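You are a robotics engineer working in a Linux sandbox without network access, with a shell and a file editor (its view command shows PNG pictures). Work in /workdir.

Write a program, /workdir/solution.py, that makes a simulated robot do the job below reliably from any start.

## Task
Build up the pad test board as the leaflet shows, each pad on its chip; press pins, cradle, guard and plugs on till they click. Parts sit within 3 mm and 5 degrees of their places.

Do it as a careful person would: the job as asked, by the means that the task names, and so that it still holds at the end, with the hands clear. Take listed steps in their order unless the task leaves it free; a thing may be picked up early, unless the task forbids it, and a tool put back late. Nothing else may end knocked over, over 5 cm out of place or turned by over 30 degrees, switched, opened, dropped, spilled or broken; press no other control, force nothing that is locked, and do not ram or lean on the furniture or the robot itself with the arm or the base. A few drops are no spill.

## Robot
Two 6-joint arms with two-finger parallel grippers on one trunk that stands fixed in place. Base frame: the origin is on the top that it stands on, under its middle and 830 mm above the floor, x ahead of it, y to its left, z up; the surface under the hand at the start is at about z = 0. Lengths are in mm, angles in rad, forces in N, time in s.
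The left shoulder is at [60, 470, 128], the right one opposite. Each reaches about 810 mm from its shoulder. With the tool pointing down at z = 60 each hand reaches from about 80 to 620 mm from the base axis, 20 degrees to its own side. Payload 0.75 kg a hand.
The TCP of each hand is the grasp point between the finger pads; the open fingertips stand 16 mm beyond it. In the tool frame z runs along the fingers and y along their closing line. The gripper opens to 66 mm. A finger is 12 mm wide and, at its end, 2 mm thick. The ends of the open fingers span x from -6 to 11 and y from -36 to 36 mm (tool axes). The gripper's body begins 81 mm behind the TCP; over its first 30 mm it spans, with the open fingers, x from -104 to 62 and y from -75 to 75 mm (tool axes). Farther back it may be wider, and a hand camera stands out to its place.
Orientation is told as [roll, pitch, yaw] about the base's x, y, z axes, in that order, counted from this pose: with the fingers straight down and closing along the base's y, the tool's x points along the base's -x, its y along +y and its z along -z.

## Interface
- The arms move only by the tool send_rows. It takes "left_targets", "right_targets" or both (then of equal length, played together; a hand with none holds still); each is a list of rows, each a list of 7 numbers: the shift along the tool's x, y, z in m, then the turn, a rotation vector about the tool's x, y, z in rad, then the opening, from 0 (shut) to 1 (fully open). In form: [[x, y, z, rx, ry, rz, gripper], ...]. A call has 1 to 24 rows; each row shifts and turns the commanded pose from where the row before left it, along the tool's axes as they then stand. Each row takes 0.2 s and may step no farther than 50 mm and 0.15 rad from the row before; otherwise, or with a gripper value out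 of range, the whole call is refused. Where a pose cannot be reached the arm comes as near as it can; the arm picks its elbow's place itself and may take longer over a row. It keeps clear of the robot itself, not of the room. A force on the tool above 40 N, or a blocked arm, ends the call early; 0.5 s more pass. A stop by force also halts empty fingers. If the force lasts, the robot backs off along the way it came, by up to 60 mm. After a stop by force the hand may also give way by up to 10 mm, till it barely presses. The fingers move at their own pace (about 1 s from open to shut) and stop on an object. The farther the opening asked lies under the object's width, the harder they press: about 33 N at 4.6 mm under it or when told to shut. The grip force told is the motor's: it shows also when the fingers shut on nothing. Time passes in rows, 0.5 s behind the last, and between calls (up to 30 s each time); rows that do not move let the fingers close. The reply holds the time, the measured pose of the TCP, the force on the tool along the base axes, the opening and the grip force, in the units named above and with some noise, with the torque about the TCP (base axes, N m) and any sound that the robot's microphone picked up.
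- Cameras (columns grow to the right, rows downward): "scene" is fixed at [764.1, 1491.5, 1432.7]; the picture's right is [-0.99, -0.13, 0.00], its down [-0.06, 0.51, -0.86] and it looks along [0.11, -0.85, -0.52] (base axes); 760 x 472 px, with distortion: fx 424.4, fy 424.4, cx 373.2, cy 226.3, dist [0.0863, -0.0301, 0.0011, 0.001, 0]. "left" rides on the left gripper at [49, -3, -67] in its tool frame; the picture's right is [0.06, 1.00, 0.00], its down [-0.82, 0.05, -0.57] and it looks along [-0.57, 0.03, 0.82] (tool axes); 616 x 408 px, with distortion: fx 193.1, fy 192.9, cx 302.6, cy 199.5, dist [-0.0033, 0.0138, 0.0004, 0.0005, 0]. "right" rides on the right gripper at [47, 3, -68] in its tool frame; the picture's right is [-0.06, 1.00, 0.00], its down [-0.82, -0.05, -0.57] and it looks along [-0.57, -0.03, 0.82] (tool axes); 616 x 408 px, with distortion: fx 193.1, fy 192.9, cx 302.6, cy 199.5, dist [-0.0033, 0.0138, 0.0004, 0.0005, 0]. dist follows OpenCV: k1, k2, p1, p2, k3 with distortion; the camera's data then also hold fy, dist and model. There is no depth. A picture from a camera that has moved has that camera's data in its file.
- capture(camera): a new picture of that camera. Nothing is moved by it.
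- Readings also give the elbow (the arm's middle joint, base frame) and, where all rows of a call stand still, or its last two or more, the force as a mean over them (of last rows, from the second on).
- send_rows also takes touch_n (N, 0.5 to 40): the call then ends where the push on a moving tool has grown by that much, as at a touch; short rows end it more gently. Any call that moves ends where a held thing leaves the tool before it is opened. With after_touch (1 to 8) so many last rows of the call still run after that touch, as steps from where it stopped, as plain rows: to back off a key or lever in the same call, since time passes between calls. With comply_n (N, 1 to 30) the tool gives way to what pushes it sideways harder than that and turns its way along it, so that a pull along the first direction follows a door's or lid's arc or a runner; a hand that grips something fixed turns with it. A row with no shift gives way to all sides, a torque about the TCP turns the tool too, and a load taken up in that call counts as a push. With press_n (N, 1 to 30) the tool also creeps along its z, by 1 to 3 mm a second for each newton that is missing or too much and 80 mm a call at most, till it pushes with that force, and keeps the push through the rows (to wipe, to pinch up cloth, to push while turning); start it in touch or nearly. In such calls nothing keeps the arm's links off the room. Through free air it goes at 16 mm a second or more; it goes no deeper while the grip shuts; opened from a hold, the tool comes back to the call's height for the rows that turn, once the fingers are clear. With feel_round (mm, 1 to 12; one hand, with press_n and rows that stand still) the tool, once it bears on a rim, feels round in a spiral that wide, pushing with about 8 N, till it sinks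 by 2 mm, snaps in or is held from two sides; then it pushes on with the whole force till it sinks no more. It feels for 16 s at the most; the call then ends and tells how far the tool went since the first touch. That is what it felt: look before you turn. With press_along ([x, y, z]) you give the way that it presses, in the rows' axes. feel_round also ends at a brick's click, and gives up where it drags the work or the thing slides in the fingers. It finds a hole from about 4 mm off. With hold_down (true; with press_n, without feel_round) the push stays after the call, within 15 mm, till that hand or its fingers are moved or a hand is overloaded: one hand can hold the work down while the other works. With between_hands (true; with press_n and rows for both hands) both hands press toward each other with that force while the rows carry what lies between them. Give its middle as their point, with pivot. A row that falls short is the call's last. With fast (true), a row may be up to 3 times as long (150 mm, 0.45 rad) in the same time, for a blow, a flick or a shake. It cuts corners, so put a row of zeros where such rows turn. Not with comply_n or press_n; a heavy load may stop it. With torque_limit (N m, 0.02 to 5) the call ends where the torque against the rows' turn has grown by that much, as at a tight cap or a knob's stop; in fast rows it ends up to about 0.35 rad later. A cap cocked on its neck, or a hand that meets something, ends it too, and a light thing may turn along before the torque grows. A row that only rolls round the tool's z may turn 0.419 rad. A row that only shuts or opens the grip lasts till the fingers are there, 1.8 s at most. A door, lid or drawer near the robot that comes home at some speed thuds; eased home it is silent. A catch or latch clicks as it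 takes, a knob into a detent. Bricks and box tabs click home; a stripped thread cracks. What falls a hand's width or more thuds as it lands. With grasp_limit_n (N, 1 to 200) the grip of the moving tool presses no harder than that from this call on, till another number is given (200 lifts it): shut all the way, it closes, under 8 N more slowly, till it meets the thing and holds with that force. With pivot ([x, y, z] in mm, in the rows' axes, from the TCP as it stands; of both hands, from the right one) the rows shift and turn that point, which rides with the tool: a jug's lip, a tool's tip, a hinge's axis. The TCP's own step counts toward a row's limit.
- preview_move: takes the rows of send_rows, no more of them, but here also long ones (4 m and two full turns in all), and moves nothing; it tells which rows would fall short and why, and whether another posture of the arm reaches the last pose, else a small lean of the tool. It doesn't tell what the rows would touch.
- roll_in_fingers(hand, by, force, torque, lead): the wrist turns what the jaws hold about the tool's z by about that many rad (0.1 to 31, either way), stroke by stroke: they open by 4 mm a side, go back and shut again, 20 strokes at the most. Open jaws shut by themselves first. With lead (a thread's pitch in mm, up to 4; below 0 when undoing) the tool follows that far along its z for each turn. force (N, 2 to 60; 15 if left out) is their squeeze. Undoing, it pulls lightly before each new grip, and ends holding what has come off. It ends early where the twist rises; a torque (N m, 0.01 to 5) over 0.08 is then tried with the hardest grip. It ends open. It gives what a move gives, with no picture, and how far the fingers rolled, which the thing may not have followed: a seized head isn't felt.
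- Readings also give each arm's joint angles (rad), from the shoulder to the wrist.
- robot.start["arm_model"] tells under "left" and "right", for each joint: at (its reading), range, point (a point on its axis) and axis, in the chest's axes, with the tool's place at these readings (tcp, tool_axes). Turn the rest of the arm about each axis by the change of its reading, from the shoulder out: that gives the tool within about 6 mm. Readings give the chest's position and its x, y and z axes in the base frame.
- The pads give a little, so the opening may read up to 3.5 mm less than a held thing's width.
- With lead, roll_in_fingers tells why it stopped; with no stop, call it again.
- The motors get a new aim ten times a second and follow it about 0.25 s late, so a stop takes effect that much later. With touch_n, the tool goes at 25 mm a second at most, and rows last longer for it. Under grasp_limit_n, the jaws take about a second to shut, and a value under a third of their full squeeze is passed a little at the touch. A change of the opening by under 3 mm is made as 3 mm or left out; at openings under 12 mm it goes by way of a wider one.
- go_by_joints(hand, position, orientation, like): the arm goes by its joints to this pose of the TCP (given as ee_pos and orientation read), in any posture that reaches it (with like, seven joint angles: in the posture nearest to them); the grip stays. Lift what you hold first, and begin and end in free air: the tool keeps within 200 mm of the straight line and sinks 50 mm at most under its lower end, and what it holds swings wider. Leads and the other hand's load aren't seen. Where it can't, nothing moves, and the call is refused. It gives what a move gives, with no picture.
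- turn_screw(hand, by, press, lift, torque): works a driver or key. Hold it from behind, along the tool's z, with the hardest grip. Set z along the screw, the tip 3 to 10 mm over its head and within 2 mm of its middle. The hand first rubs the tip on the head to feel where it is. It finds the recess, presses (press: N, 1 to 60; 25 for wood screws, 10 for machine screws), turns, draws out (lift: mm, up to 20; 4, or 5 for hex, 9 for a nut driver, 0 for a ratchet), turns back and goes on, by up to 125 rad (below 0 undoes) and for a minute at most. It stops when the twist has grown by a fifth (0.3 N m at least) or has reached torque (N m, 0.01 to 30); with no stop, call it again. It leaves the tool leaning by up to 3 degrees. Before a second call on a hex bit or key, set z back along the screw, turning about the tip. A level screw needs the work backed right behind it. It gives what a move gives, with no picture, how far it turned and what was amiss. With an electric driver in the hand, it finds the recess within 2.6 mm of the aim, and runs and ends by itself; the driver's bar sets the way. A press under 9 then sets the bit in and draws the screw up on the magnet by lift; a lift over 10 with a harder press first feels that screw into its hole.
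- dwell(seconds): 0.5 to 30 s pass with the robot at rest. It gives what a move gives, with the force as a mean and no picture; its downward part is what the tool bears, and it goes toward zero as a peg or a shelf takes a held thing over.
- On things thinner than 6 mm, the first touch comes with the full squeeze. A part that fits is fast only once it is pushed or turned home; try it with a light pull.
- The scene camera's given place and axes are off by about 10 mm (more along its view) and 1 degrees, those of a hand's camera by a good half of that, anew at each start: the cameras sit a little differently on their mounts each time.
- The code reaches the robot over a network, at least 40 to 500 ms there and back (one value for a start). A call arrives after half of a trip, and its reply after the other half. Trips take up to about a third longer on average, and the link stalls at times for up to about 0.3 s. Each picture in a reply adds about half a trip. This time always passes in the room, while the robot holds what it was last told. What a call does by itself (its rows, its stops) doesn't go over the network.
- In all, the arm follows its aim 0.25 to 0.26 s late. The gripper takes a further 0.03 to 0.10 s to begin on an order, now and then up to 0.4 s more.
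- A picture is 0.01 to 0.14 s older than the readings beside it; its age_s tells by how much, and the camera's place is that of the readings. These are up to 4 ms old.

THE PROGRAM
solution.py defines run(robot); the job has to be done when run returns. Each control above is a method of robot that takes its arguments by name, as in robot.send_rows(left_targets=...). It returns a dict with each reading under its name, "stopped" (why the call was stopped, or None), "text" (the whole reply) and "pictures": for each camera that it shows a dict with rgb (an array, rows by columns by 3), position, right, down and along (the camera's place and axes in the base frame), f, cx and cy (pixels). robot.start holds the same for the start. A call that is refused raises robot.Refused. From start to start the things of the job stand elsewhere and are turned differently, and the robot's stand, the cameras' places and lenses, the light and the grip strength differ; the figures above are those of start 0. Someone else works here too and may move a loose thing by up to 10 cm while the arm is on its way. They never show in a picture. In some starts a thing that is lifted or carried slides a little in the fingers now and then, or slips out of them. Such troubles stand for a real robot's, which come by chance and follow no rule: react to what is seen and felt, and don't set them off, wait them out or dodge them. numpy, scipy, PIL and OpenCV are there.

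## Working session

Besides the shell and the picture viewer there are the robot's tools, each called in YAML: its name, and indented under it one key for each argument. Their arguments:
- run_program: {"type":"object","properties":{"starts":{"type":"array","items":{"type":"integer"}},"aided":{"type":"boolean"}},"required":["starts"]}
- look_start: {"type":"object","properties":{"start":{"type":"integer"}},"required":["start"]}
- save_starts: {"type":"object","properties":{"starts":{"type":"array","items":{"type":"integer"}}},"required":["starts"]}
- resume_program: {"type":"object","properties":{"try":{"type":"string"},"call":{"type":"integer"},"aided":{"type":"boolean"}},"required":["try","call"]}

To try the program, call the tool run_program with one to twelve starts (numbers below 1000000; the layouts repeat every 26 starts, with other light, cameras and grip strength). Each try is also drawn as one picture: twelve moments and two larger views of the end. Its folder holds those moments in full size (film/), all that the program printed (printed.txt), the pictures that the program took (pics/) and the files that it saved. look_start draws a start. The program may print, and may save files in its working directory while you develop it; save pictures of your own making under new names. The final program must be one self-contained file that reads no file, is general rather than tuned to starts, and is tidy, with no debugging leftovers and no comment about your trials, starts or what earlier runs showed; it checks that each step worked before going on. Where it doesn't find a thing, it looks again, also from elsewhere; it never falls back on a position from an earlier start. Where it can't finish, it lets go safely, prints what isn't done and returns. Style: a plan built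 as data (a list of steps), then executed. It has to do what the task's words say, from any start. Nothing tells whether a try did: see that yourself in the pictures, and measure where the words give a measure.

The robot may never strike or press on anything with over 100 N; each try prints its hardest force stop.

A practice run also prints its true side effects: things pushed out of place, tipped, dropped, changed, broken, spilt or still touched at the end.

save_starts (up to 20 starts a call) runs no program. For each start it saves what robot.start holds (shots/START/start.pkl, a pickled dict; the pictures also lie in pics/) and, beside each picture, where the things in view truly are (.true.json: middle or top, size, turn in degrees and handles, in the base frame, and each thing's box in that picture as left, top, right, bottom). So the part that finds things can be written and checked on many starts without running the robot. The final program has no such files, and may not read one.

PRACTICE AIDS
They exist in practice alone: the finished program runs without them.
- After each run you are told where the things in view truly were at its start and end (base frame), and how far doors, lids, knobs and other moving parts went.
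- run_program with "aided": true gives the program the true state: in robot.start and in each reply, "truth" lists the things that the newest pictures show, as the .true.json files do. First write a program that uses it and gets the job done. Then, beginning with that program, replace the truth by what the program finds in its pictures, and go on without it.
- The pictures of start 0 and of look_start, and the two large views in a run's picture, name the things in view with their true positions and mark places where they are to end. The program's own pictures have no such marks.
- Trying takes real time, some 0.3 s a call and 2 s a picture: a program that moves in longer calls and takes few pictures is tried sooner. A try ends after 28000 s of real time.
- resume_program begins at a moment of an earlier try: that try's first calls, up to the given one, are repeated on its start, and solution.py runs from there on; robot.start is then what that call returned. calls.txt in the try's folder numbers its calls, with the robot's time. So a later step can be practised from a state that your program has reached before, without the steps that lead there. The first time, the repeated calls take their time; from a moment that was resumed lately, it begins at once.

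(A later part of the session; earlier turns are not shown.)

```bash
cd /workdir; cat src/e_qkinds.py src/g_calib.py src/h_bench.py
```

```text
FINGERTIP = np.array([3.5, 0, 16.4])
Hold = namedtuple("Hold", "pose cost final")


def solids(*boxes):
    """Boxes that a hand must stay out of, each as x, y, length, width, bottom, top."""
    return np.array([[(x - l / 2, y - w / 2, low), (x + l / 2, y + w / 2, high)] for x, y, l, w, low, high in boxes])


def box_holds(top, floors):
    """Ways to hold a block by its sides, the fingertips reaching down to one of the floors."""
    holds = []
    for rank, floor in enumerate(floors):
        for tilt in np.array([0, 8, -8, 16, -16, 24, -24, 32, -32, 40, -40, 48, -48]) * DEG:
            rotation, middle = DOWNWARD @ turn("y", tilt)[:3, :3], (floor + top) / 2
            tip = middle * UP + rotation[:, 2] * (middle - floor - 4.9 * abs(np.sin(tilt))) / np.cos(tilt)
            holds.append(Hold(pose(rotation, tip - rotation @ FINGERTIP), 2 * tilt ** 2 + 0.5 * rank, True))
    return holds


def rod_holds(head):
    """Ways to hold a rod by its head, from along its axis to square to it and beyond.

    Only those that leave its tip on the camera's side are good for putting it in."""
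    holds = []
    for tilt in (0, 15, 30, 40, 45, 50, 55, 60, 70, 83, 90, 97, 110, 120, 130):
        for signed in {tilt, -tilt}:
            rotation = DOWNWARD @ turn("y", signed * DEG)[:3, :3]
            tip = head * UP + rotation[:, 2] * (3.5 if tilt > 20 else 5)
            holds.append(Hold(pose(rotation, tip - rotation @ FINGERTIP), 0, signed <= 0))
    return holds


class Kind:
    """What all things of one sort share.

    levels are the heights of its plainest edges as it lies; paint is a word or a range of hues with their least
    saturation; turns tells how many turns about its upright leave it the same."""

    def __init__(self, name, draw, size, bulk=None, levels=(), paint=None, turns=1, width=0, holds=()):
        self.name, self.size, self.levels, self.paint = name, np.array(size), levels, paint
        self.width, self.holds, self.middle, self.round = width, holds, size[2] / 2 * UP, turns > 4
        self.solids = solids(*(bulk or [(0, 0, size[0], size[1], 0, size[2])]))
        self.turns = np.array([turn("z", 2 * np.pi * k / turns) for k in range(turns)])
        girth = np.sqrt(max(size))
        self.shape, self.sketch = draw(girth / 5), draw(girth / 2.2)
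        self.squeeze, self.holes = 200, ()
        self.rests, self.rise, self.spots, self.foils = [np.eye(4)], 0, [[self.middle]], []
        self.head = (size[2] - 8) * UP if self.round else self.middle
        self.skin = np.vstack([lattice(*((a, b, int((b - a) / girth) + 2) for a, b in box.T)) for box in self.solids[:9]])


def pad_kind(name, thickness, paint):
    kind = Kind(name, lambda pitch: pad_shape(pitch, thickness), (24, 24, thickness),
                levels=[14], paint=paint, turns=4, width=24, holds=box_holds(thickness, [0.3]))
    kind.rests, kind.rise, kind.squeeze = [np.eye(4), shift(z=8)], 2, 15
    return kind


def plug_kind(name, paint):
    kind = Kind(name, lambda pitch: plug_shape(pitch, "light" if paint == "white" else None), (13, 13, 32),
                [(0, 0, 12, 12, 10, 32), (0, 0, 3.8, 3.8, 0, 10)],
                levels=[6], paint=paint, turns=24, width=12.6, holds=rod_holds(23))
    kind.spots = [np.outer((15, 21, 27), UP)]
    if paint == "white":
        kind.foils = [[apply(about, (9, 0, 9)) for about in kind.turns[::3]]]
    kind.rests = [shift(z=6.4) @ turn("y", 90 * DEG) @ shift(z=-21), shift(z=32) @ turn("y", np.pi)]
    return kind


BOARD = Kind("board", board_shape, (200, 116, 44), levels=[20], bulk=[
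    (0, 0, 200, 116, 0, 19.6), (-36, 12, 26, 26, 0, 25.6), (0, 12, 26, 26, 0, 27.6), (36, 12, 26, 26, 0, 23.6),
    (-66, 12, 10, 46, 0, 31), (66, 12, 10, 46, 0, 31), (-74, 12, 6, 6, 0, 44), (74, 12, 6, 6, 0, 44),
    (-40, -39, 15, 15, 0, 31.7), (0, -39, 15, 15, 0, 31.7), (40, -39, 15, 15, 0, 31.7)])
SINK_TRAY = Kind("heat sink tray", lambda pitch: tray_shape(pitch, 230, 180, (-75, -25, 25, 75)), (230, 220, 26),
                 [(0, 88, 180, 22, 0, 26), *((x, -65, 20, 20, 0, 15) for x in (-65, 0, 65))],
                 levels=[6, 24])
FAN_TRAY = Kind("fan tray", lambda pitch: tray_shape(pitch, 260, 140, (-55, 0, 55)), (260, 220, 26),
                [(0, 88, 140, 22, 0, 26)], levels=[6, 24])
SINK_TRAY.holes = [(x, 88, 11) for x in (-75, -25, 25, 75)]
FAN_TRAY.holes = [(x, 88, 16.3) for x in (-55, 0, 55)]
LEAFLET = Kind("leaflet", leaflet_shape, (420, 193, 265), levels=[6, 264], bulk=[(0, 0, 430, 203, 0, 10)] + [
    (0, 6.4 * step - 12, 430, 178 - 12.8 * step, 0, 22.2 * (step + 1)) for step in range(12)])
SIGN = Kind("sign", sign_shape, (200, 90, 110), [(0, 0, 220, 110, 0, 60), (0, 0, 220, 65, 0, 120)],
            levels=[6, 110], paint=(20, 62, 0.4), turns=2)
POST = Kind("camera post", Shape, (100, 100, 800), [(0, 0, 100, 100, 0, 140), (0, 0, 80, 80, 0, 800)])

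FOOT = Kind("robot's foot", Shape, (260, 260, 14), [(0, 0, 270, 130, 0, 20), (0, 0, 130, 270, 0, 20), (0, 0, 220, 220, 0, 20)])

BLUE_PAD = pad_kind("blue pad", 6, (178, 225, 0.2))
PINK_PAD = pad_kind("pink pad", 4, (-55, 15, 0.12))
YELLOW_PAD = pad_kind("yellow pad", 8, (36, 66, 0.25))
SINK = Kind("heat sink", sink_shape, (164, 56, 30), [(0, 0, 164, 56, 0, 6), (0, 0, 90, 50, 0, 30)],
            levels=[6, 28], turns=2, width=50, holds=box_holds(30, [9, 16]))
PIN = Kind("pin", pin_shape, (14, 14, 42), [(0, 0, 13, 13, 30, 42), (0, 0, 9, 9, 15, 30), (0, 0, 3.6, 3.6, 0, 15)],
           levels=[6], paint="black", turns=24, width=13, holds=rod_holds(36))
PIN.rests = [shift(z=5.6) @ turn("y", 83 * DEG) @ shift(z=-26), shift(z=42) @ turn("y", np.pi)]
PIN.spots, PIN.foils = [np.outer((5, 8, 11, 16), UP), np.outer((33, 36, 39), UP)], [np.outer(range(19, 28), UP)]
CRADLE = Kind("cradle", cradle_shape, (97, 57, 23),
              levels=[21], paint=(185, 230, 0.25), turns=2, width=57, holds=box_holds(23, [4, 11]))
CRADLE.spots = [lattice((-45, 45, 3), (-25, 25, 2), (23, 23, 1))]
FAN = Kind("fan", fan_shape, (40, 40, 20), levels=[21], paint="black", turns=4, width=40, holds=box_holds(20, [10]))
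FAN.spots, FAN.foils = ([lattice((-far, far, 2), (-far, far, 2), (20, 20, 1))] for far in (16, 3))
GUARD = Kind("guard", guard_shape, (92, 48, 15),
             levels=[14], turns=2, width=48, holds=box_holds(15, [3.5, 8.5]))
RED_PLUG = plug_kind("red plug", (-18, 10, 0.35))
WHITE_PLUG = plug_kind("white plug", "white")
ORANGE_PLUG = plug_kind("orange plug", (17, 62, 0.35))


# ---------------------------------------------------------------- calibration

def whitening(information, millimetres, degrees):
    """The matrix that scales a fit's error to unit noise, with an allowance for the model's flaws."""
    covariance = np.linalg.inv(information / 2 + 1e-9 * np.eye(6))
    return np.linalg.cholesky(np.linalg.inv(covariance + np.diag(spread(millimetres, degrees) ** 2))).T


def find_lens(arm, shots):
    """Place the camera on its hand from pictures of the fingers; True if they fit."""
    rng, arm.lens = np.random.default_rng(0), arm.mount
    views = []
    for shot in shots:
        view = copy.copy(shot)
        view.camera, view.free = np.eye(4), np.ones_like(shot.free)
        view.only = finger_shape(shot.opening)
        views.append(view)
    nominal, sigma = inverse(arm.mount), spread(8, 0.6)
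    best = Fit(nominal, 0, 0, None)
    for attempt in range(300):
        start = nominal @ shift(*rng.normal(size=3) * min(attempt, 7))
        fit = fit_shape(views, None, nominal, sigma, (10, 7, 4, 2.5, 1.5), start)
        best = max(best, fit, key=lambda f: f.score)
        if best.score > 0.85 and attempt > 5:
            break
    arm.lens = inverse(best.pose)
    arm.lens_fit = (arm.lens, whitening(best.information, 0.1, 0.05))
    return best.score > 0.6


def adjust(arms, sightings):
    """Set the arms' offsets, and the places of the things sighted, so that all sightings agree."""
    things = list(dict.fromkeys(thing for _, thing, _, _ in sightings))
    places = np.array([(*thing.pose[:2, 3], heading(thing.pose)) for thing in things])
    sigma = np.r_[[1.2] * 3, [3.5 * DEG] * 6, spread(8, 0.6), spread((4, 4, 2), (0.5, 0.5, 0.1))]
    sigma = np.r_[np.tile(sigma, len(arms)), np.tile((60, 60, 0.3), len(things))]
    groups = [[np.array(column) for column in zip(*(
        (shot.q, things.index(thing), seen, weight) for shot, thing, seen, weight in sightings if shot.arm is arm))]
        for arm in arms]

    def errors(x):
        result = [x / sigma]
        own, moves = np.split(x, [-3 * len(things)])
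        for thing, (px, py, yaw) in zip(things, places + moves.reshape(-1, 3)):
            thing.pose = flat(px, py, 0, yaw)
        poses = np.array([thing.pose for thing in things])
        for arm, group, values in zip(arms, groups, own.reshape(len(arms), -1)):
            arm.link.tip, arm.link.offsets = values[:3], values[3:9]
            arm.lens = arm.mount @ from_twist(values[9:15])
            arm.link.stand = arm.told.stand @ from_twist(values[15:])
            result.append(arm.lens_fit[1] @ to_twist(arm.lens @ inverse(arm.lens_fit[0])))
            if group:
                q, index, seen, weight = group
                miss = np.linalg.inv(arm.link.forward(q) @ arm.lens @ seen) @ poses[index]
                result.append(np.einsum("nij,nj->ni", weight, to_twist(miss)).ravel())
        return np.concatenate(result)

    start = [np.r_[arm.link.tip, arm.link.offsets, to_twist(inverse(arm.mount) @ arm.lens),
                   to_twist(inverse(arm.told.stand) @ arm.link.stand)] for arm in arms]
    errors(least_squares(errors, np.concatenate([*start, 0 * places.ravel()]), loss="soft_l1", f_scale=2,
                         x_scale=sigma, ftol=1e-5).x)


def best_fit(shots, kind, guesses, sigma, rng, tries, reach=8, enough=0.75):
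    """The best fit from repeated searches around the guesses."""
    fits = []
    for _ in range(tries):
        for guess in guesses:
            start = seek(shots, kind.sketch, guess, sigma, rng, reach)
            start = seek(shots, kind.sketch, start, sigma / 3, rng, reach // 2)
            fits.append(fit_shape(shots, kind.shape, guess, 2 * sigma, (2.5, 2, 1.5), start))
        best = max(fits, key=lambda fit: fit.score * fit.count ** 0.2)
        if best.score > enough:
            break
    return best


def sight(shot, thing, guesses, doubt, rng):
    """A sighting of a thing in one picture, for adjust; None if the thing doesn't show well."""
    fit = best_fit([shot], thing.kind, guesses, spread(doubt, doubt / 4), rng, int(doubt / 2), 4 + doubt, 0.65)
    if fit.score > 0.55 and fit.count > 0.3 * len(thing.kind.shape.points):
        return shot, thing, inverse(shot.camera) @ fit.pose, whitening(fit.information, 0.5, 0.25)


def green_patches(shot):
    """Poses of the board that would explain a green patch of its size in the picture."""
    green = np.uint8(colour_match((105, 175, 0.2), shot.smooth) * shot.free > 0.5)
    guesses = []
    for contour in cv2.findContours(cv2.morphologyEx(green, cv2.MORPH_CLOSE, np.ones((5, 5))),
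                                    cv2.RETR_EXTERNAL, cv2.CHAIN_APPROX_SIMPLE)[0]:
        rays, eye = shot.rays(contour[:, 0]) @ shot.camera[:3, :3].T, shot.camera[:3, 3]
        if cv2.contourArea(contour) < 300 or unit(rays)[:, 2].max() > -0.3:
            continue
        middle, sides, angle = cv2.minAreaRect(np.float32(eye[:2] + rays[:, :2] * (19.6 - eye[2]) / rays[:, 2:]))
        if 145 < max(sides) < 225 and 75 < min(sides) < 130:
            guesses += [flat(*middle, 0, (angle + 90 * (sides[1] > sides[0]) + half) * DEG) for half in (0, 180)]
    return guesses


# ---------------------------------------------------------------- keeping clear

REACH = 598.0
LOWEST = np.array([-2.0, -1.6, 0.3, -2.4, 0.25, -2.98])
HIGHEST = np.array([2.0, 1.17, 2.75, 2.4, 2.15, 2.98])


def hand_points(opening):
    """Points on the skin of the gripper, in the tool's frame, and the room that each needs."""
    parts = [lattice((-30, 32, 4), (-75, 75, 9), (-110, -81, 2)),
             lattice((32, 62, 3), (-13, 13, 3), (-95, -66, 3)),
             lattice((-108, -40, 4), (-25, 25, 3), (-150, -100, 3))]
    levels = (-80, -52, -27, -10, 16.4)
    for z in (16.4, 13, 9, 4, -3, -10, -18, -27, -39, -52, -66):
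        back, front, thickness = (np.interp(z, levels, values) for values in (
            (-28, -28, -17, -11, -1.4), (32, 32, 21, 13.6, 8.4), (24, 24, 24, 13.7, 2)))
        layer = lattice((back, front, 3 if z > 0 else 5), (opening / 2, opening / 2 + thickness, 2), (z, z, 1))
        parts += [layer, layer * (1, -1, 1)]
    points = np.vstack(parts)
    return points, 0.05 * norm((points - FINGERTIP) * (1, 0, 1), axis=1)


def arm_balls(link, q):
    """Centres and radii of balls that enclose the arm, up to the gripper's motor."""
    elbow, wrist, tool, axes = link.chain(q)
    shoulder, tcp, across = link.stand[:3, 3], tool[..., :3, 3], axes[..., 1, :]
    centres = [shoulder + (elbow - shoulder) * share + side * across
               for share in np.linspace(0.4, 1, 9) for side in (-20, 20)]
    centres += [elbow + (wrist - elbow) * share for share in np.linspace(0.08, 1, 12)]
    centres += [wrist + (tcp - wrist) * share for share in (0.18, 0.36)]
    return np.stack(centres, -2), np.r_[[28] * 18, 42, 38, [32] * 8, 42, 45, 48, 45]


def within_reach(q, distance):
    return (distance < REACH) & (q > LOWEST).all(-1) & (q < HIGHEST).all(-1)


def at_height(link, q, height):
    """The same postures with the tool at another height, drawn in where the reach ends."""
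    tool = link.forward(q)
    tool[..., 2, 3] = height
    wrist = tool[..., :3, 3] - tool[..., :3, :3] @ (link.hand + link.tip) - link.stand[:3, 3]
    allowed = np.sqrt(np.maximum(REACH ** 2 - wrist[..., 2] ** 2, 1e4))
    tool[..., :2, 3] -= wrist[..., :2] * np.maximum(1 - allowed / norm(wrist[..., :2], axis=-1), 0)[..., None]
    return np.clip(q + wrap(link.solve(tool)[0] - q), np.minimum(q, LOWEST), np.maximum(q, HIGHEST))


class Thing:
    def __init__(self, kind, where):
        self.kind, self.pose, self.seat = kind, where, None

    @property
    def centre(self):
        return apply(self.pose, self.kind.middle)


def gaps(solids, where, points, margins):
    """For each set of points (n, k, 3): its least distance from the boxes, up to 60 mm."""
    low, high = solids[:, 0].min(0), solids[:, 1].max(0)
    squares = np.square(points - apply(where, (low + high) / 2)).sum(-1)
    rows, columns = np.nonzero(squares < np.square(norm(high - low) / 2 + margins + 60))
    local = apply(inverse(where), points[rows, columns])[:, None]
    outside = np.maximum(solids[:, 0] - local, local - solids[:, 1])
    distance = norm(np.maximum(outside, 0), axis=2) + np.minimum(outside.max(2), 0)
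    least = np.full(len(points), 60.0)
    np.minimum.at(least, rows, distance.min(1) - margins[columns])
    return least


class Bench:
    """All that is known to stand on the bench, and ways for an arm to pass it."""

    def __init__(self, arms):
        self.arms, self.things = arms, []

    def of(self, *kinds):
        return [thing for thing in self.things if thing.kind in kinds]

    def other(self, arm):
        return self.arms[arm is self.arms[0]]

    def nearest_arm(self, point):
        return min(self.arms, key=lambda arm: norm(arm.link.stand[:3, 3] - point))

    def on_top(self, points):
        """Which points lie among the things that stand on the top, and so on the top itself."""
        corners = np.vstack([apply(thing.pose, thing.kind.size * lattice((-0.5, 0.5, 2), (-0.5, 0.5, 2), (0, 0, 1)))
                             for thing in self.of(FOOT, BOARD, SINK_TRAY, FAN_TRAY)])
        return Delaunay(corners[:, :2]).find_simplex(points[..., :2]) >= 0

    def level(self, points, margin=0):
        """The height of the ground, bare top or tray, under each point."""
        height = np.zeros(points.shape[:-1])
        for tray in self.of(SINK_TRAY, FAN_TRAY):
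            height[(np.abs(apply(inverse(tray.pose), points)) < tray.kind.size / 2 + margin)[..., :2].all(-1)] = 8
        return height

    def room(self, arm, q, opening, but=()):
        """For each posture (rows) the gap to the ground, the other arm and each thing (columns)."""
        q = np.atleast_2d(q)
        skin, margins = hand_points(opening)
        if arm.load:
            load = apply(arm.load.pose, arm.load.kind.skin)
            skin, margins = np.vstack([skin, load]), np.r_[margins, np.zeros(len(load))]
        tool = arm.link.forward(q)
        balls, radii = arm_balls(arm.link, q)
        points = np.concatenate([skin @ np.swapaxes(tool[:, :3, :3], 1, 2) + tool[:, None, :3, 3], balls], 1)
        margins = np.r_[margins, radii]
        other = self.other(arm)
        balls, radii = arm_balls(other.link, other.q)
        balls = np.vstack([balls[::3], other.link.stand[:3, 3] - 50 * UP, apply(other.tool, (0, 0, -70))])
        radii = np.r_[radii[::3] + 35, 110, 110][:, None]
        obstacles = [(np.stack([balls - radii, balls + radii], 1), np.eye(4))]
        obstacles += [(thing.kind.solids, thing.pose) for thing in self.things if thing not in but]
        return np.transpose([(points[..., 2] - self.level(points, 2) - margins).min(1)]
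                            + [gaps(*obstacle, points, margins) for obstacle in obstacles])

    def route(self, arm, goal, but=()):
        """Joint angles to goal that keep a gap above all that lies on the way; None if there are none."""
        link, opening = arm.link, max(arm.opening, arm.width)
        tucked = [np.r_[end[0], -0.3, 1.9, 0, 1.5, end[5]] for end in (arm.q, goal)]
        tall = [False, True] + [thing.kind.size[2] > 100 for thing in self.things if thing not in but]
        best = None
        for corners in ([arm.q, goal], [arm.q, *tucked, goal]):
            legs = []
            for start, end in zip(corners, corners[1:]):
                length = np.abs((end - start) * (550, 550, 450, 250, 250, 170)).max()
                legs.append(np.linspace(start, end, int(length / 20) + 2))
            flat_way = np.vstack(legs)
            ends = link.forward(flat_way[[0, -1]])[:, 2, 3]
            gap = np.where(tall, 6, np.clip(4 * len(flat_way), 8, 20 if arm.load else 45))
            height, tight = np.full(len(flat_way), ends.min()), np.arange(len(flat_way))
            while len(tight) and height.max() < 430:
                postures = at_height(link, flat_way[tight], height[tight])
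                lack = (gap - self.room(arm, postures, opening, but)).max(1)
                tight = tight[lack > 0]
                height[tight] += lack[lack > 0] + 4
            if len(tight):
                continue
            height[[0, -1]] = np.maximum(height[[0, -1]], ends)
            index = np.arange(len(height))
            height = (height - 20 * np.maximum(np.abs(index[:, None] - index) - 1, 0)).max(1)
            rise = np.linspace(ends[0], height[0], int((height[0] - ends[0]) / 20) + 2)[1:-1]
            fall = np.linspace(height[-1], ends[1], int((height[-1] - ends[1]) / 15) + 2)[1:-1]
            way = at_height(link, flat_way[np.r_[0 * rise, index, 0 * fall - 1].astype(int)], np.r_[rise, height, fall])
            room = self.room(arm, way, opening, but)
            if (room > np.minimum(room[[0, -1]].min(0), gap / 2) - 2).all():
                if best is None or height.max() < best[0] - 80:
                    best = height.max(), np.vstack([way, goal])
                if height.max() < ends.max() + 120:
                    break

    def views(self, arm, point, distance, rng, lean=45, but=()):
        """Free postures that show the point from about that distance, and how steeply each looks."""
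        angles = rng.uniform((-180, -lean, -lean / 2), (180, lean / 2, lean / 2), (300, 3))
        tools = np.tile(np.eye(4), (len(angles), 1, 1))
        tools[:, :3, :3] = Rotation.from_euler("ZYX", angles, degrees=True).as_matrix() @ DOWNWARD
        sights = distance * tools[:, :3, :3] @ unit(np.array([-0.12, 0, 1]))
        tools[:, :3, 3] = point - sights - tools[:, :3, :3] @ arm.lens[:3, 3]
        q, reach = arm.link.solve(tools)
        good = np.flatnonzero(within_reach(q, reach + 10))
        if len(good):
            good = good[self.room(arm, q[good], OPEN).min(1) > 15]
        lines = point - sights[:, None] * np.linspace(0.2, 1, 25)[:, None]
        for thing in self.things:
            if len(good) and thing not in but:
                good = good[gaps(thing.kind.solids, thing.pose, lines[good], np.zeros(25)) > 10]
        return q[good], -sights[good, 2] / distance
```

```bash
cd /workdir; cat src/i_plan.py src/j_scene.py src/k_grasp.py
```

```text
# ---------------------------------------------------------------- plan views

class PlanView:
    """Many pictures laid over each other, as if seen from straight above."""

    def __init__(self, shots, low, high, step, bench):
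        self.shots, self.low, self.step, self.layers = shots, np.array(low, float), step, {}
        self.screens = [thing for thing in bench.things if thing.kind in (LEAFLET, SIGN)]
        x, y = (np.arange(self.low[k] + 3.5 * step, high[k] + 4 * step, 8 * step) for k in (0, 1))
        self.ground = np.stack([*np.meshgrid(x, y), np.zeros((len(y), len(x)))], -1)
        self.ground[..., 2] = ndimage.uniform_filter(bench.level(self.ground), 2)

    def layer(self, height):
        """The colours and the edges (doubled direction times clearness) of what lies that high over the ground."""
        if height not in self.layers:
            total = np.zeros((*np.multiply(self.ground.shape[:2], 8), 6), np.float32)
            for shot in self.shots:
                self._add(total, shot, self.ground + height * UP)
            total[..., :5] /= total[..., 5:] + 1e-4
            self.layers[height] = total[..., :3], total[..., 3:5]
        return self.layers[height]

    def _add(self, total, shot, knots):
        pixels, sight = shot.project(knots), shot.camera[:3, 3] - knots
        distance = norm(sight, axis=-1)
        seen = shot.shows(pixels) & (sight[..., 2] > 0.45 * distance)
        for thing in self.screens:
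            back = inverse(thing.pose)
            seen[seen] &= ~thing.kind.shape.hides(apply(back, shot.camera[:3, 3]), apply(back, knots[seen]), -12)
        if not seen.any():
            return
        rows, columns = (slice(k.min(), k.max() + 1) for k in np.nonzero(seen))
        weight = (seen * (sight[..., 2] / distance) ** 4 * (300 / distance) ** 2)[rows, columns]
        grid = cv2.resize(pixels[rows, columns].astype(np.float32), None, fx=8, fy=8)
        weight = np.maximum(2 * cv2.resize(np.float32(weight > 0), None, fx=8, fy=8) - 1, 0) * cv2.resize(
            np.float32(weight), None, fx=8, fy=8)
        weight *= cv2.remap(np.uint8(shot.free), grid, None, cv2.INTER_NEAREST)
        colour = cv2.remap(shot.smooth, grid, None, cv2.INTER_LINEAR, borderMode=cv2.BORDER_REPLICATE)
        dx, dy = (cv2.Sobel(colour, -1, k, 1 - k, scale=1 / 8) for k in (1, 0))
        mean = np.full((1, 3), 1 / 3)
        xx, yy, xy = (cv2.transform(product, mean) for product in (dx * dx, dy * dy, dx * dy))
        clear = weight / (xx + yy + np.square(0.04 * (cv2.transform(colour, mean) + 25)))
        total[8 * rows.start:8 * rows.stop, 8 * columns.start:8 * columns.stop] += np.dstack(
            [colour * weight[..., None], (xx - yy) * clear, 2 * xy * clear, weight])

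    def footprint(self, solids, where, image, low):
        """Paint the boxes of a thing at this pose into a plan image whose corner lies at low."""
        for box in solids:
            corners = apply(where, lattice(*((a, b, 2) for a, b in box.T)))[:, :2]
            cells = cv2.convexHull(np.rint((corners - low) / self.step * 16).astype(np.int32))
            cv2.fillConvexPoly(image, cells, 1, shift=4)
        return image

    def search(self, kind, rest, taken):
        """Scores and poses at which a thing that lies as rest tells would explain the edges and colours."""
        points, tangents = kind.shape.outline(apply(inverse(rest), 5000 * UP))
        points, tangents = apply(rest, points), tangents @ rest[:3, :3].T
        points, tangents = (each[np.abs(tangents[:, 2]) < 0.6] for each in (points, tangents))
        upright_rod = kind.round and abs(rest[2, 2]) > 0.9
        heights = np.array([28] if upright_rod else kind.levels)
        levels = heights[np.abs(points[:, 2:] - heights).argmin(1)]
        radius = int((norm(points[:, :2], axis=1).max() + 14) / self.step)
        sweep = 0 if upright_rod else 2 * np.pi / (1 if kind.round else len(kind.turns))
        colour = self.layer(heights[0])[0]
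        covered, blank = np.zeros(colour.shape[:2], np.float32), np.zeros((2 * radius + 1,) * 2, np.float32)
        for thing in taken:
            self.footprint(thing.kind.solids[thing.kind.solids[:, 1, 2] > 14.5 + kind.rise], thing.pose, covered, self.low)
        if kind.paint:
            black = kind.paint == "black"
            match = cv2.dilate(colour_match(kind.paint, colour), self.disc(3.5 * black))
            near, far = self.disc(8 if black else 3), self.disc(12 if black else 8)
        down, across = np.indices(blank.shape) - radius
        found = []
        for yaw in np.linspace(0, sweep, int(sweep * radius / 3) + 1, endpoint=False):
            cells = np.rint(apply(turn("z", yaw), points)[:, 1::-1] / self.step).astype(int) + radius
            doubled = 2 * (np.arctan2(tangents[:, 1], tangents[:, 0]) + yaw) + np.pi
            score = 0
            for level in heights:
                for channel, wave in enumerate((np.cos, np.sin)):
                    kernel = blank.copy()
                    np.add.at(kernel, tuple(cells[levels == level].T), wave(doubled[levels == level]) / len(points))
                    score = score + correlate(self.layer(level)[1][..., channel], kernel)
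            if kind.paint:
                inside = self.footprint(kind.solids, turn("z", yaw) @ rest, blank.copy(), -radius * self.step)
                around = cv2.dilate(inside, far) - cv2.dilate(inside, near)
                left = down * np.cos(yaw) > across * np.sin(yaw)
                own, *sides = (correlate(match, area / area.sum()) for area in (inside, around * left, around * ~left))
                score *= np.sqrt(np.clip(own - np.maximum(*sides) + 0.15, 0, 1))
            peaks = np.argwhere((score == cv2.dilate(score, np.ones((5, 5)))) & (score > 0.05) & (covered == 0))
            for row, column in peaks[np.argsort(-score[tuple(peaks.T)])[:12]]:
                x, y = self.low + self.step * np.array([column, row])
                found.append((score[row, column], flat(x, y, self.ground[row // 8, column // 8, 2], yaw) @ rest))
        return found

    def clutter(self, kind, where):
        """The share of sharp edges on the ground that a thing at this pose would cover; glare has none."""
        edges = norm(self.layer(0)[1], axis=2)
        sharp = cv2.morphologyEx(edges, cv2.MORPH_TOPHAT, np.ones((5, 5))) > 0.35
        under = self.footprint(kind.solids, where, 0 * edges, self.low) > 0
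        return np.mean(sharp[under]) if under.any() else 1.0

    def disc(self, radius):
        return cv2.getStructuringElement(cv2.MORPH_ELLIPSE, (int(2 * radius / self.step) | 1,) * 2)

    def suggest(self, kind, taken, count, apart, lever=0):
        """The best scores and poses for a kind that differ by more than apart mm, at lever mm from the middle."""
        found = [each for rest in kind.rests for each in self.search(kind, rest, taken)]
        return distinct(found, kind.middle + lever * np.vstack([np.eye(3), -np.eye(3)]), apart, count)


def distinct(found, points, apart, count):
    """The best of the scored poses that carry the points to different places."""
    kept, places = [], np.zeros((0, len(points), 3))
    for score, where in sorted(found, key=lambda pair: -pair[0]):
        place = apply(where, points)
        if len(kept) < count and (norm(places - place, axis=2).max(1) > apart).all():
            kept, places = kept + [(score, where)], np.vstack([places, [place]])
    return kept


def correlate(image, kernel):
    return cv2.filter2D(image, -1, kernel, borderType=cv2.BORDER_CONSTANT)


def colour_match(paint, colour):
    """How well colours (rows, columns, rgb) suit a paint; a step of 1 is a clear difference."""
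    hue, saturation, value = np.moveaxis(cv2.cvtColor(np.float32(colour), cv2.COLOR_RGB2HSV), -1, 0)
    if paint == "black":
        return -2 * np.log(value + 8)
    if paint == "white":
        return 3 * np.log(value + 8) - 6 * np.maximum(saturation - 0.15, 0)
    first, last, least = paint
    astray = np.abs(wrap((hue - (first + last) / 2) * DEG)) / DEG - (last - first) / 2
    washed_out = (least < 0.15) * 0.4 * ramp(np.min(colour, -1), 235, 250)
    return np.float32(np.maximum(ramp(astray, 8, 0) * ramp(saturation, least / 2, least), washed_out))


# ---------------------------------------------------------------- finding things

class Setback(Exception):
    """Something went wrong; its text tells what."""


WORKSPACE = np.array([(-80, -620), (900, 620)])


def paper_share(shots, where):
    """How much of the leaflet's sheet, if it stood there, is brighter than most of each picture."""
    spots = lattice((-190, 190, 7), (0.1, 0.9, 5))
    spots = apply(where, np.c_[spots[:, 0], 153 * spots[:, 1] - 96, 262 * spots[:, 1] + 2])
    bright = []
    for shot in shots:
        pixels = shot.project(spots)
        values = shot.sample(shot.smooth, pixels).mean(1)[shot.shows(pixels)]
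        bright.extend(values > np.median(shot.smooth[::8, ::8].mean(2)[shot.free[::8, ::8]]))
    return np.mean(bright or 0)


def paint_seen(shots, kind, where):
    """How well the pictures show a part's paint at each group of its spots, and not at its foils."""
    def level(points):
        values = [colour_match(kind.paint, shot.sample(shot.smooth, pixels)[None])[0][shot.shows(pixels)]
                  for shot in shots for pixels in [shot.project(apply(where, points))]]
        return np.concatenate(values).mean() if any(map(len, values)) else np.nan

    if not kind.paint:
        return 1.0
    return np.nan_to_num(np.min([level(group) for group in kind.spots]) - sum(map(level, kind.foils)))


class Scene(Bench):
    """The bench, and what the pictures tell about the things on it."""

    def __init__(self, arms):
        super().__init__(arms)
        self.rng = np.random.default_rng(0)
        self.things = [Thing(POST, np.eye(4))] + [Thing(FOOT, shift(*arm.told.stand[:2, 3])) for arm in arms]
        self.board, self.assembly, self.mounted = None, copy.copy(BOARD), []
        self.leaflet_home, self.last_seen, self.overview = None, None, []

    def loose(self, kind):
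        return [thing for thing in self.of(kind) if thing not in self.mounted]

    def taken(self, point, but=()):
        """Whether a known part fills this point."""
        return any(gaps(thing.kind.solids, thing.pose, point[None, None], np.zeros(1))[0] < 1
                   for thing in self.things if thing.kind.holds and thing not in but)

    def rack_places(self, kind):
        """The poses in which rods of a kind stand in their rack."""
        trays = self.of(SINK_TRAY if kind is PIN else FAN_TRAY) if kind.round else []
        return [tray.pose @ shift(*hole) for tray in trays for hole in tray.kind.holes]

    def place_board(self, where):
        self.board.pose = where
        for thing in self.mounted:
            thing.pose = where @ thing.seat

    def add_mounted(self, thing, seat):
        thing.seat, kind, whole = seat, thing.kind, self.assembly
        self.mounted.append(thing)
        self.place_board(self.board.pose)
        whole.shape = whole.shape.joined(kind.shape, seat[:3, 3], not kind.round)
        whole.sketch = whole.sketch.joined(kind.sketch, seat[:3, 3], not kind.round)

    def screen(self, shots, *but):
        """Tell the pictures which things stand in the view."""
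        for shot in shots:
            shot.blockers = [(thing.kind.shape, thing.pose) for thing in self.things if thing not in but]
        return shots

    def find_board(self, shots):
        """Find the board in pictures whose cameras are only roughly known; True if both arms saw it."""
        board = Thing(BOARD, None)
        sightings = [sight(shot, board, guesses, 14, self.rng) for shot in shots if (guesses := green_patches(shot))]
        sightings = [each for each in sightings if each]
        if not sightings:
            return False
        poses = np.array([shot.camera @ seen for shot, _, seen, _ in sightings])
        agree = (norm(poses[:, None, :2, 3] - poses[:, :2, 3], axis=2) < 130) & (poses[:, :2, 0] @ poses[:, :2, 0].T > 0.8)
        board.pose = poses[agree.sum(1).argmax()]
        sightings = [each for each, good in zip(sightings, agree[agree.sum(1).argmax()]) if good]
        self.things = [thing for thing in self.things if thing is not self.board] + [board]
        self.board = board
        adjust(self.arms, sightings)
        return len({shot.arm for shot, _, _, _ in sightings}) == len(self.arms)

    def calibrate(self, shots, doubts):
        """Refine the arms' models on the board and the trays, which lie within doubt mm of where they seem."""
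        for doubt in doubts:
            for shot in shots:
                shot.refresh()
            sightings = [sight(self.screen([shot], thing)[0], thing, [thing.pose], doubt, self.rng)
                         for thing in self.of(BOARD, SINK_TRAY, FAN_TRAY) for shot in shots
                         if self.share_seen(shot, thing) > 0.4]
            if any(sightings):
                adjust(self.arms, [each for each in sightings if each])
                self.place_board(self.board.pose)
        for shot in shots:
            shot.refresh()

    def share_seen(self, shot, thing):
        """How much of a thing's outline the picture shows from near enough."""
        line = shot.camera[:3, 3] - thing.centre
        if norm(line) > 650 or line[2] < 0.45 * norm(line):
            return 0
        whole = thing.kind.sketch.outline(apply(inverse(thing.pose), shot.camera[:3, 3]))[0]
        return len(self.screen([shot], thing)[0].outline(thing.kind.sketch, thing.pose)[0]) / len(whole)

    def find_furniture(self, shots):
        """Find the leaflet, the signs and the trays."""
        self.things = self.of(POST, FOOT, BOARD)
        wide = PlanView(shots, (-250, -780), (920, 780), 5, self)
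        self.things += [Thing(SIGN, where) for score, where in wide.suggest(SIGN, (), 1, 0) if score > 0.25]
        self.pick_out(shots, wide, LEAFLET, 14)
        close = PlanView(shots, *WORKSPACE, 3.5, self)
        for kind in (SINK_TRAY, FAN_TRAY):
            self.pick_out(shots, close, kind, 4)

    def pick_out(self, shots, plan, kind, count):
        """Add the likeliest of the places for a large thing that stands on the top."""
        sigma, candidates = spread((15, 12, 0.01), (0.01, 0.01, 3)), []
        self.screen(shots)
        for score, where in plan.suggest(kind, (), count, 30):
            if all(norm(where[:2, 3] - thing.pose[:2, 3]) > 130 for thing in self.things):
                for slide in (0, -25, 25):
                    fit = fit_shape(shots, kind.sketch, where @ shift(slide), sigma, (10, 7, 5, 3))
                    paper = paper_share(shots, fit.pose) - 0.7 if kind is LEAFLET else 0
                    candidates.append((fit.score * min(1, fit.count / 100) + score + paper / 2, fit.pose))
        score, where = max(candidates, key=lambda pair: pair[0], default=(0, None))
        if score > 0.55:
            self.things.append(Thing(kind, where))

    def leanings(self, kind, guess, eye):
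        """Poses of a lying rod that look like the guess from eye, with either end on or off a tray."""
        if not kind.round or abs(guess[2, 2]) > 0.9:
            return [guess]
        ends = apply(guess, [(0, 0, 0), (0, 0, kind.size[2] - 7)])
        poses = []
        for rise in ((0, 0), (10, -3)):
            tip, head = ends + (eye - ends) * (rise / (eye - ends)[:, 2])[:, None]
            axis = unit(head - tip)
            across = unit(np.cross(axis, -UP))
            poses.append(pose(np.c_[np.cross(across, axis), across, axis], head - axis * (kind.size[2] - 7)))
        return poses

    def merit(self, shots, kind, fit):
        """How sure it is, from 0 to 1, that a loose part lies where the fit puts it."""
        points = apply(fit.pose, kind.skin)
        afloat = abs((points[:, 2] - self.level(points)).min()) - 4 * kind.rise
        framed = max(shot.shows(shot.project(points)).mean() for shot in shots)
        return (fit.score * min(1, fit.count / 30) * ramp(afloat, 30, 5) * ramp(framed, 0.4, 0.85)
                * ramp(paint_seen(shots, kind, fit.pose), -0.2, 0.33))

    def recognise(self, shots, kind, around, reach, but=()):
        """The merits and poses, best first, of the parts of a kind that close pictures show around a place."""
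        others = [thing for thing in self.things if thing not in but]
        reach += max(kind.size) / 2
        plan = PlanView(self.screen(shots, *but), around[:2] - reach, around[:2] + reach, 1 + max(kind.size) / 120, self)
        eye = np.mean([shot.camera[:3, 3] for shot in shots], 0)
        sigma = spread(4, (14, 14, 0.01) if kind.round else 5)
        guesses = [guess for _, guess in plan.suggest(kind, others, 10 if kind.round else 3, 9, 15)]
        guesses += [where for where in self.rack_places(kind) if norm(where[:2, 3] - around[:2]) < reach]
        fits = [best_fit(shots, kind, self.leanings(kind, guess, eye), sigma, self.rng, 1 if kind.round else 2, 12)
                for guess in guesses]
        return distinct([(self.merit(shots, kind, fit), fit.pose) for fit in fits], [kind.head], 0.8 * kind.width, 4)


# ---------------------------------------------------------------- choosing grasps

Move = namedtuple("Move", "cost arm hold opening pick goal")


def upright(kind, where):
    """The same pose, with a lying rod rolled so that its y axis is level."""
    axis = where[:3, 2]
    if not kind.round or abs(axis[2]) > 0.95:
        return where
    across = unit(np.cross(UP, axis))
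    return pose(np.c_[np.cross(across, axis), across, axis], where[:3, 3])


def reach_costs(bench, arm, kind, where, holds, openings, but, slack=2, near=None):
    """For each hold of a thing at this pose: the cost of the best way to take it, its joint angles and opening.

    slack is how far the hand may seem to cut into things; near is a posture to stay close to."""
    lying = kind.round and abs(where[2, 2]) < 0.95
    tools = upright(kind, where) @ (kind.turns[::12] if lying else kind.turns) @ np.array(holds)[:, None]
    q, reach = arm.link.solve(tools)
    cost = (np.square(ramp(np.minimum(q - LOWEST, HIGHEST - q), 0.3, 0)).sum(-1) + ramp(reach, 560, REACH)
            + 0.1 * np.square(q[..., 3]) + 0.02 * np.square(q[..., 5]) + (1 + tools[..., 2, 2]))
    cost += 0 if near is None else 2 * ramp(np.abs(q - near).max(-1), 0.2, 0.6)
    cost[~(within_reach(q, reach) & (tools[..., 2, 2] < -0.45 + 0.05 * (slack - 2)))] = np.inf
    cost = cost[..., None] + 0.6 * np.arange(len(openings))
    index = np.nonzero(np.isfinite(cost[..., 0]))
    for rank, opening in enumerate(openings if len(index[0]) else []):
        room = np.minimum(*(bench.room(arm, each, opening, but) for each in (
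            q[index], at_height(arm.link, q[index], tools[index][:, 2, 3] + 20))))
        room[:, 0] += 2.5
        cost[(*index, rank)] += np.where(room.min(1) < -slack, np.inf, 2 * np.square(np.maximum(1 - room / 3, 0)).sum(1))
    rows = np.arange(len(cost))
    turns, ranks = np.unravel_index(cost.reshape(len(cost), -1).argmin(1), cost.shape[1:])
    return cost[rows, turns, ranks], q[rows, turns], np.array(openings)[ranks]


def pick_costs(bench, arm, thing, where, near=None):
    kind = thing.kind
    openings = [min(kind.width + extra, OPEN) for extra in (12, 6)]
    cost, q, opening = reach_costs(bench, arm, kind, where, [hold.pose for hold in kind.holds], openings, [thing], near=near)
    return cost + [hold.cost for hold in kind.holds], q, opening


def place_costs(bench, arm, thing, where, wanted):
    kind, costs = thing.kind, np.full(len(wanted), np.inf)
    if np.any(wanted):
        holds = [hold.pose for hold, want in zip(kind.holds, wanted) if want]
        costs[wanted] = reach_costs(bench, arm, kind, where, holds, [kind.width + 6], [thing])[0]
    return costs


def cheapest(arm, thing, picks, places, goal):
    total = picks[0] + places
    k = total.argmin()
    return Move(total[k], arm, thing.kind.holds[k], picks[2][k], picks[1][k], goal)


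def free_spots(scene, thing, count):
    """Poses in which a thing could lie well clear of all others."""
    kind = thing.kind
    points = np.c_[scene.rng.uniform((60, -420), (760, 420), (1500, 2)), np.zeros(1500)]
    around = points[:, None] + lattice((-1, 1, 3), (-1, 1, 3), (0, 0, 1)) * (max(kind.size) / 2 + 12)
    levels = scene.level(around)
    good = (np.ptp(levels, axis=1) == 0) & (norm(points[:, :2] - scene.board.pose[:2, 3], axis=1) < 330)
    good &= scene.on_top(around).all(1)
    for other in scene.things:
        if other is not thing:
            good &= gaps(other.kind.solids, other.pose, around, np.zeros(9)) > 22
    return [flat(*point[:2], level, scene.rng.uniform(-np.pi, np.pi)) @ kind.rests[0]
            for point, level in list(zip(points[good], levels[good, 0]))[:count]]


def choose_move(scene, thing, seat, planned=None):
    """The best way to bring a thing to its seat, or else to a spot from where that is easy."""
    arms, detour = [planned.arm] if planned else scene.arms, 3.0
    final = np.array([hold.final for hold in thing.kind.holds])
    picks = {arm: pick_costs(scene, arm, thing, thing.pose, planned and planned.pick) for arm in arms}
    seats = {arm: place_costs(scene, arm, thing, seat, final) for arm in scene.arms}
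    best = min((cheapest(arm, thing, picks[arm], seats[arm], seat) for arm in arms), key=lambda move: move.cost)
    arms = [arm for arm in arms if picks[arm][0].min() + 2 * detour < best.cost]
    spots = [planned.goal] if planned and planned.goal is not seat else []
    for spot in spots + free_spots(scene, thing, 10 if spots else 60) if arms else []:
        onward = min((pick_costs(scene, arm, thing, spot)[0] + seats[arm]).min() for arm in scene.arms)
        for arm in arms if onward + detour < best.cost else []:
            move = cheapest(arm, thing, picks[arm], place_costs(scene, arm, thing, spot, np.isfinite(picks[arm][0])), spot)
            if move.cost + onward / 2 + detour < best.cost:
                best = move._replace(cost=move.cost + onward / 2 + detour)
    return best
```

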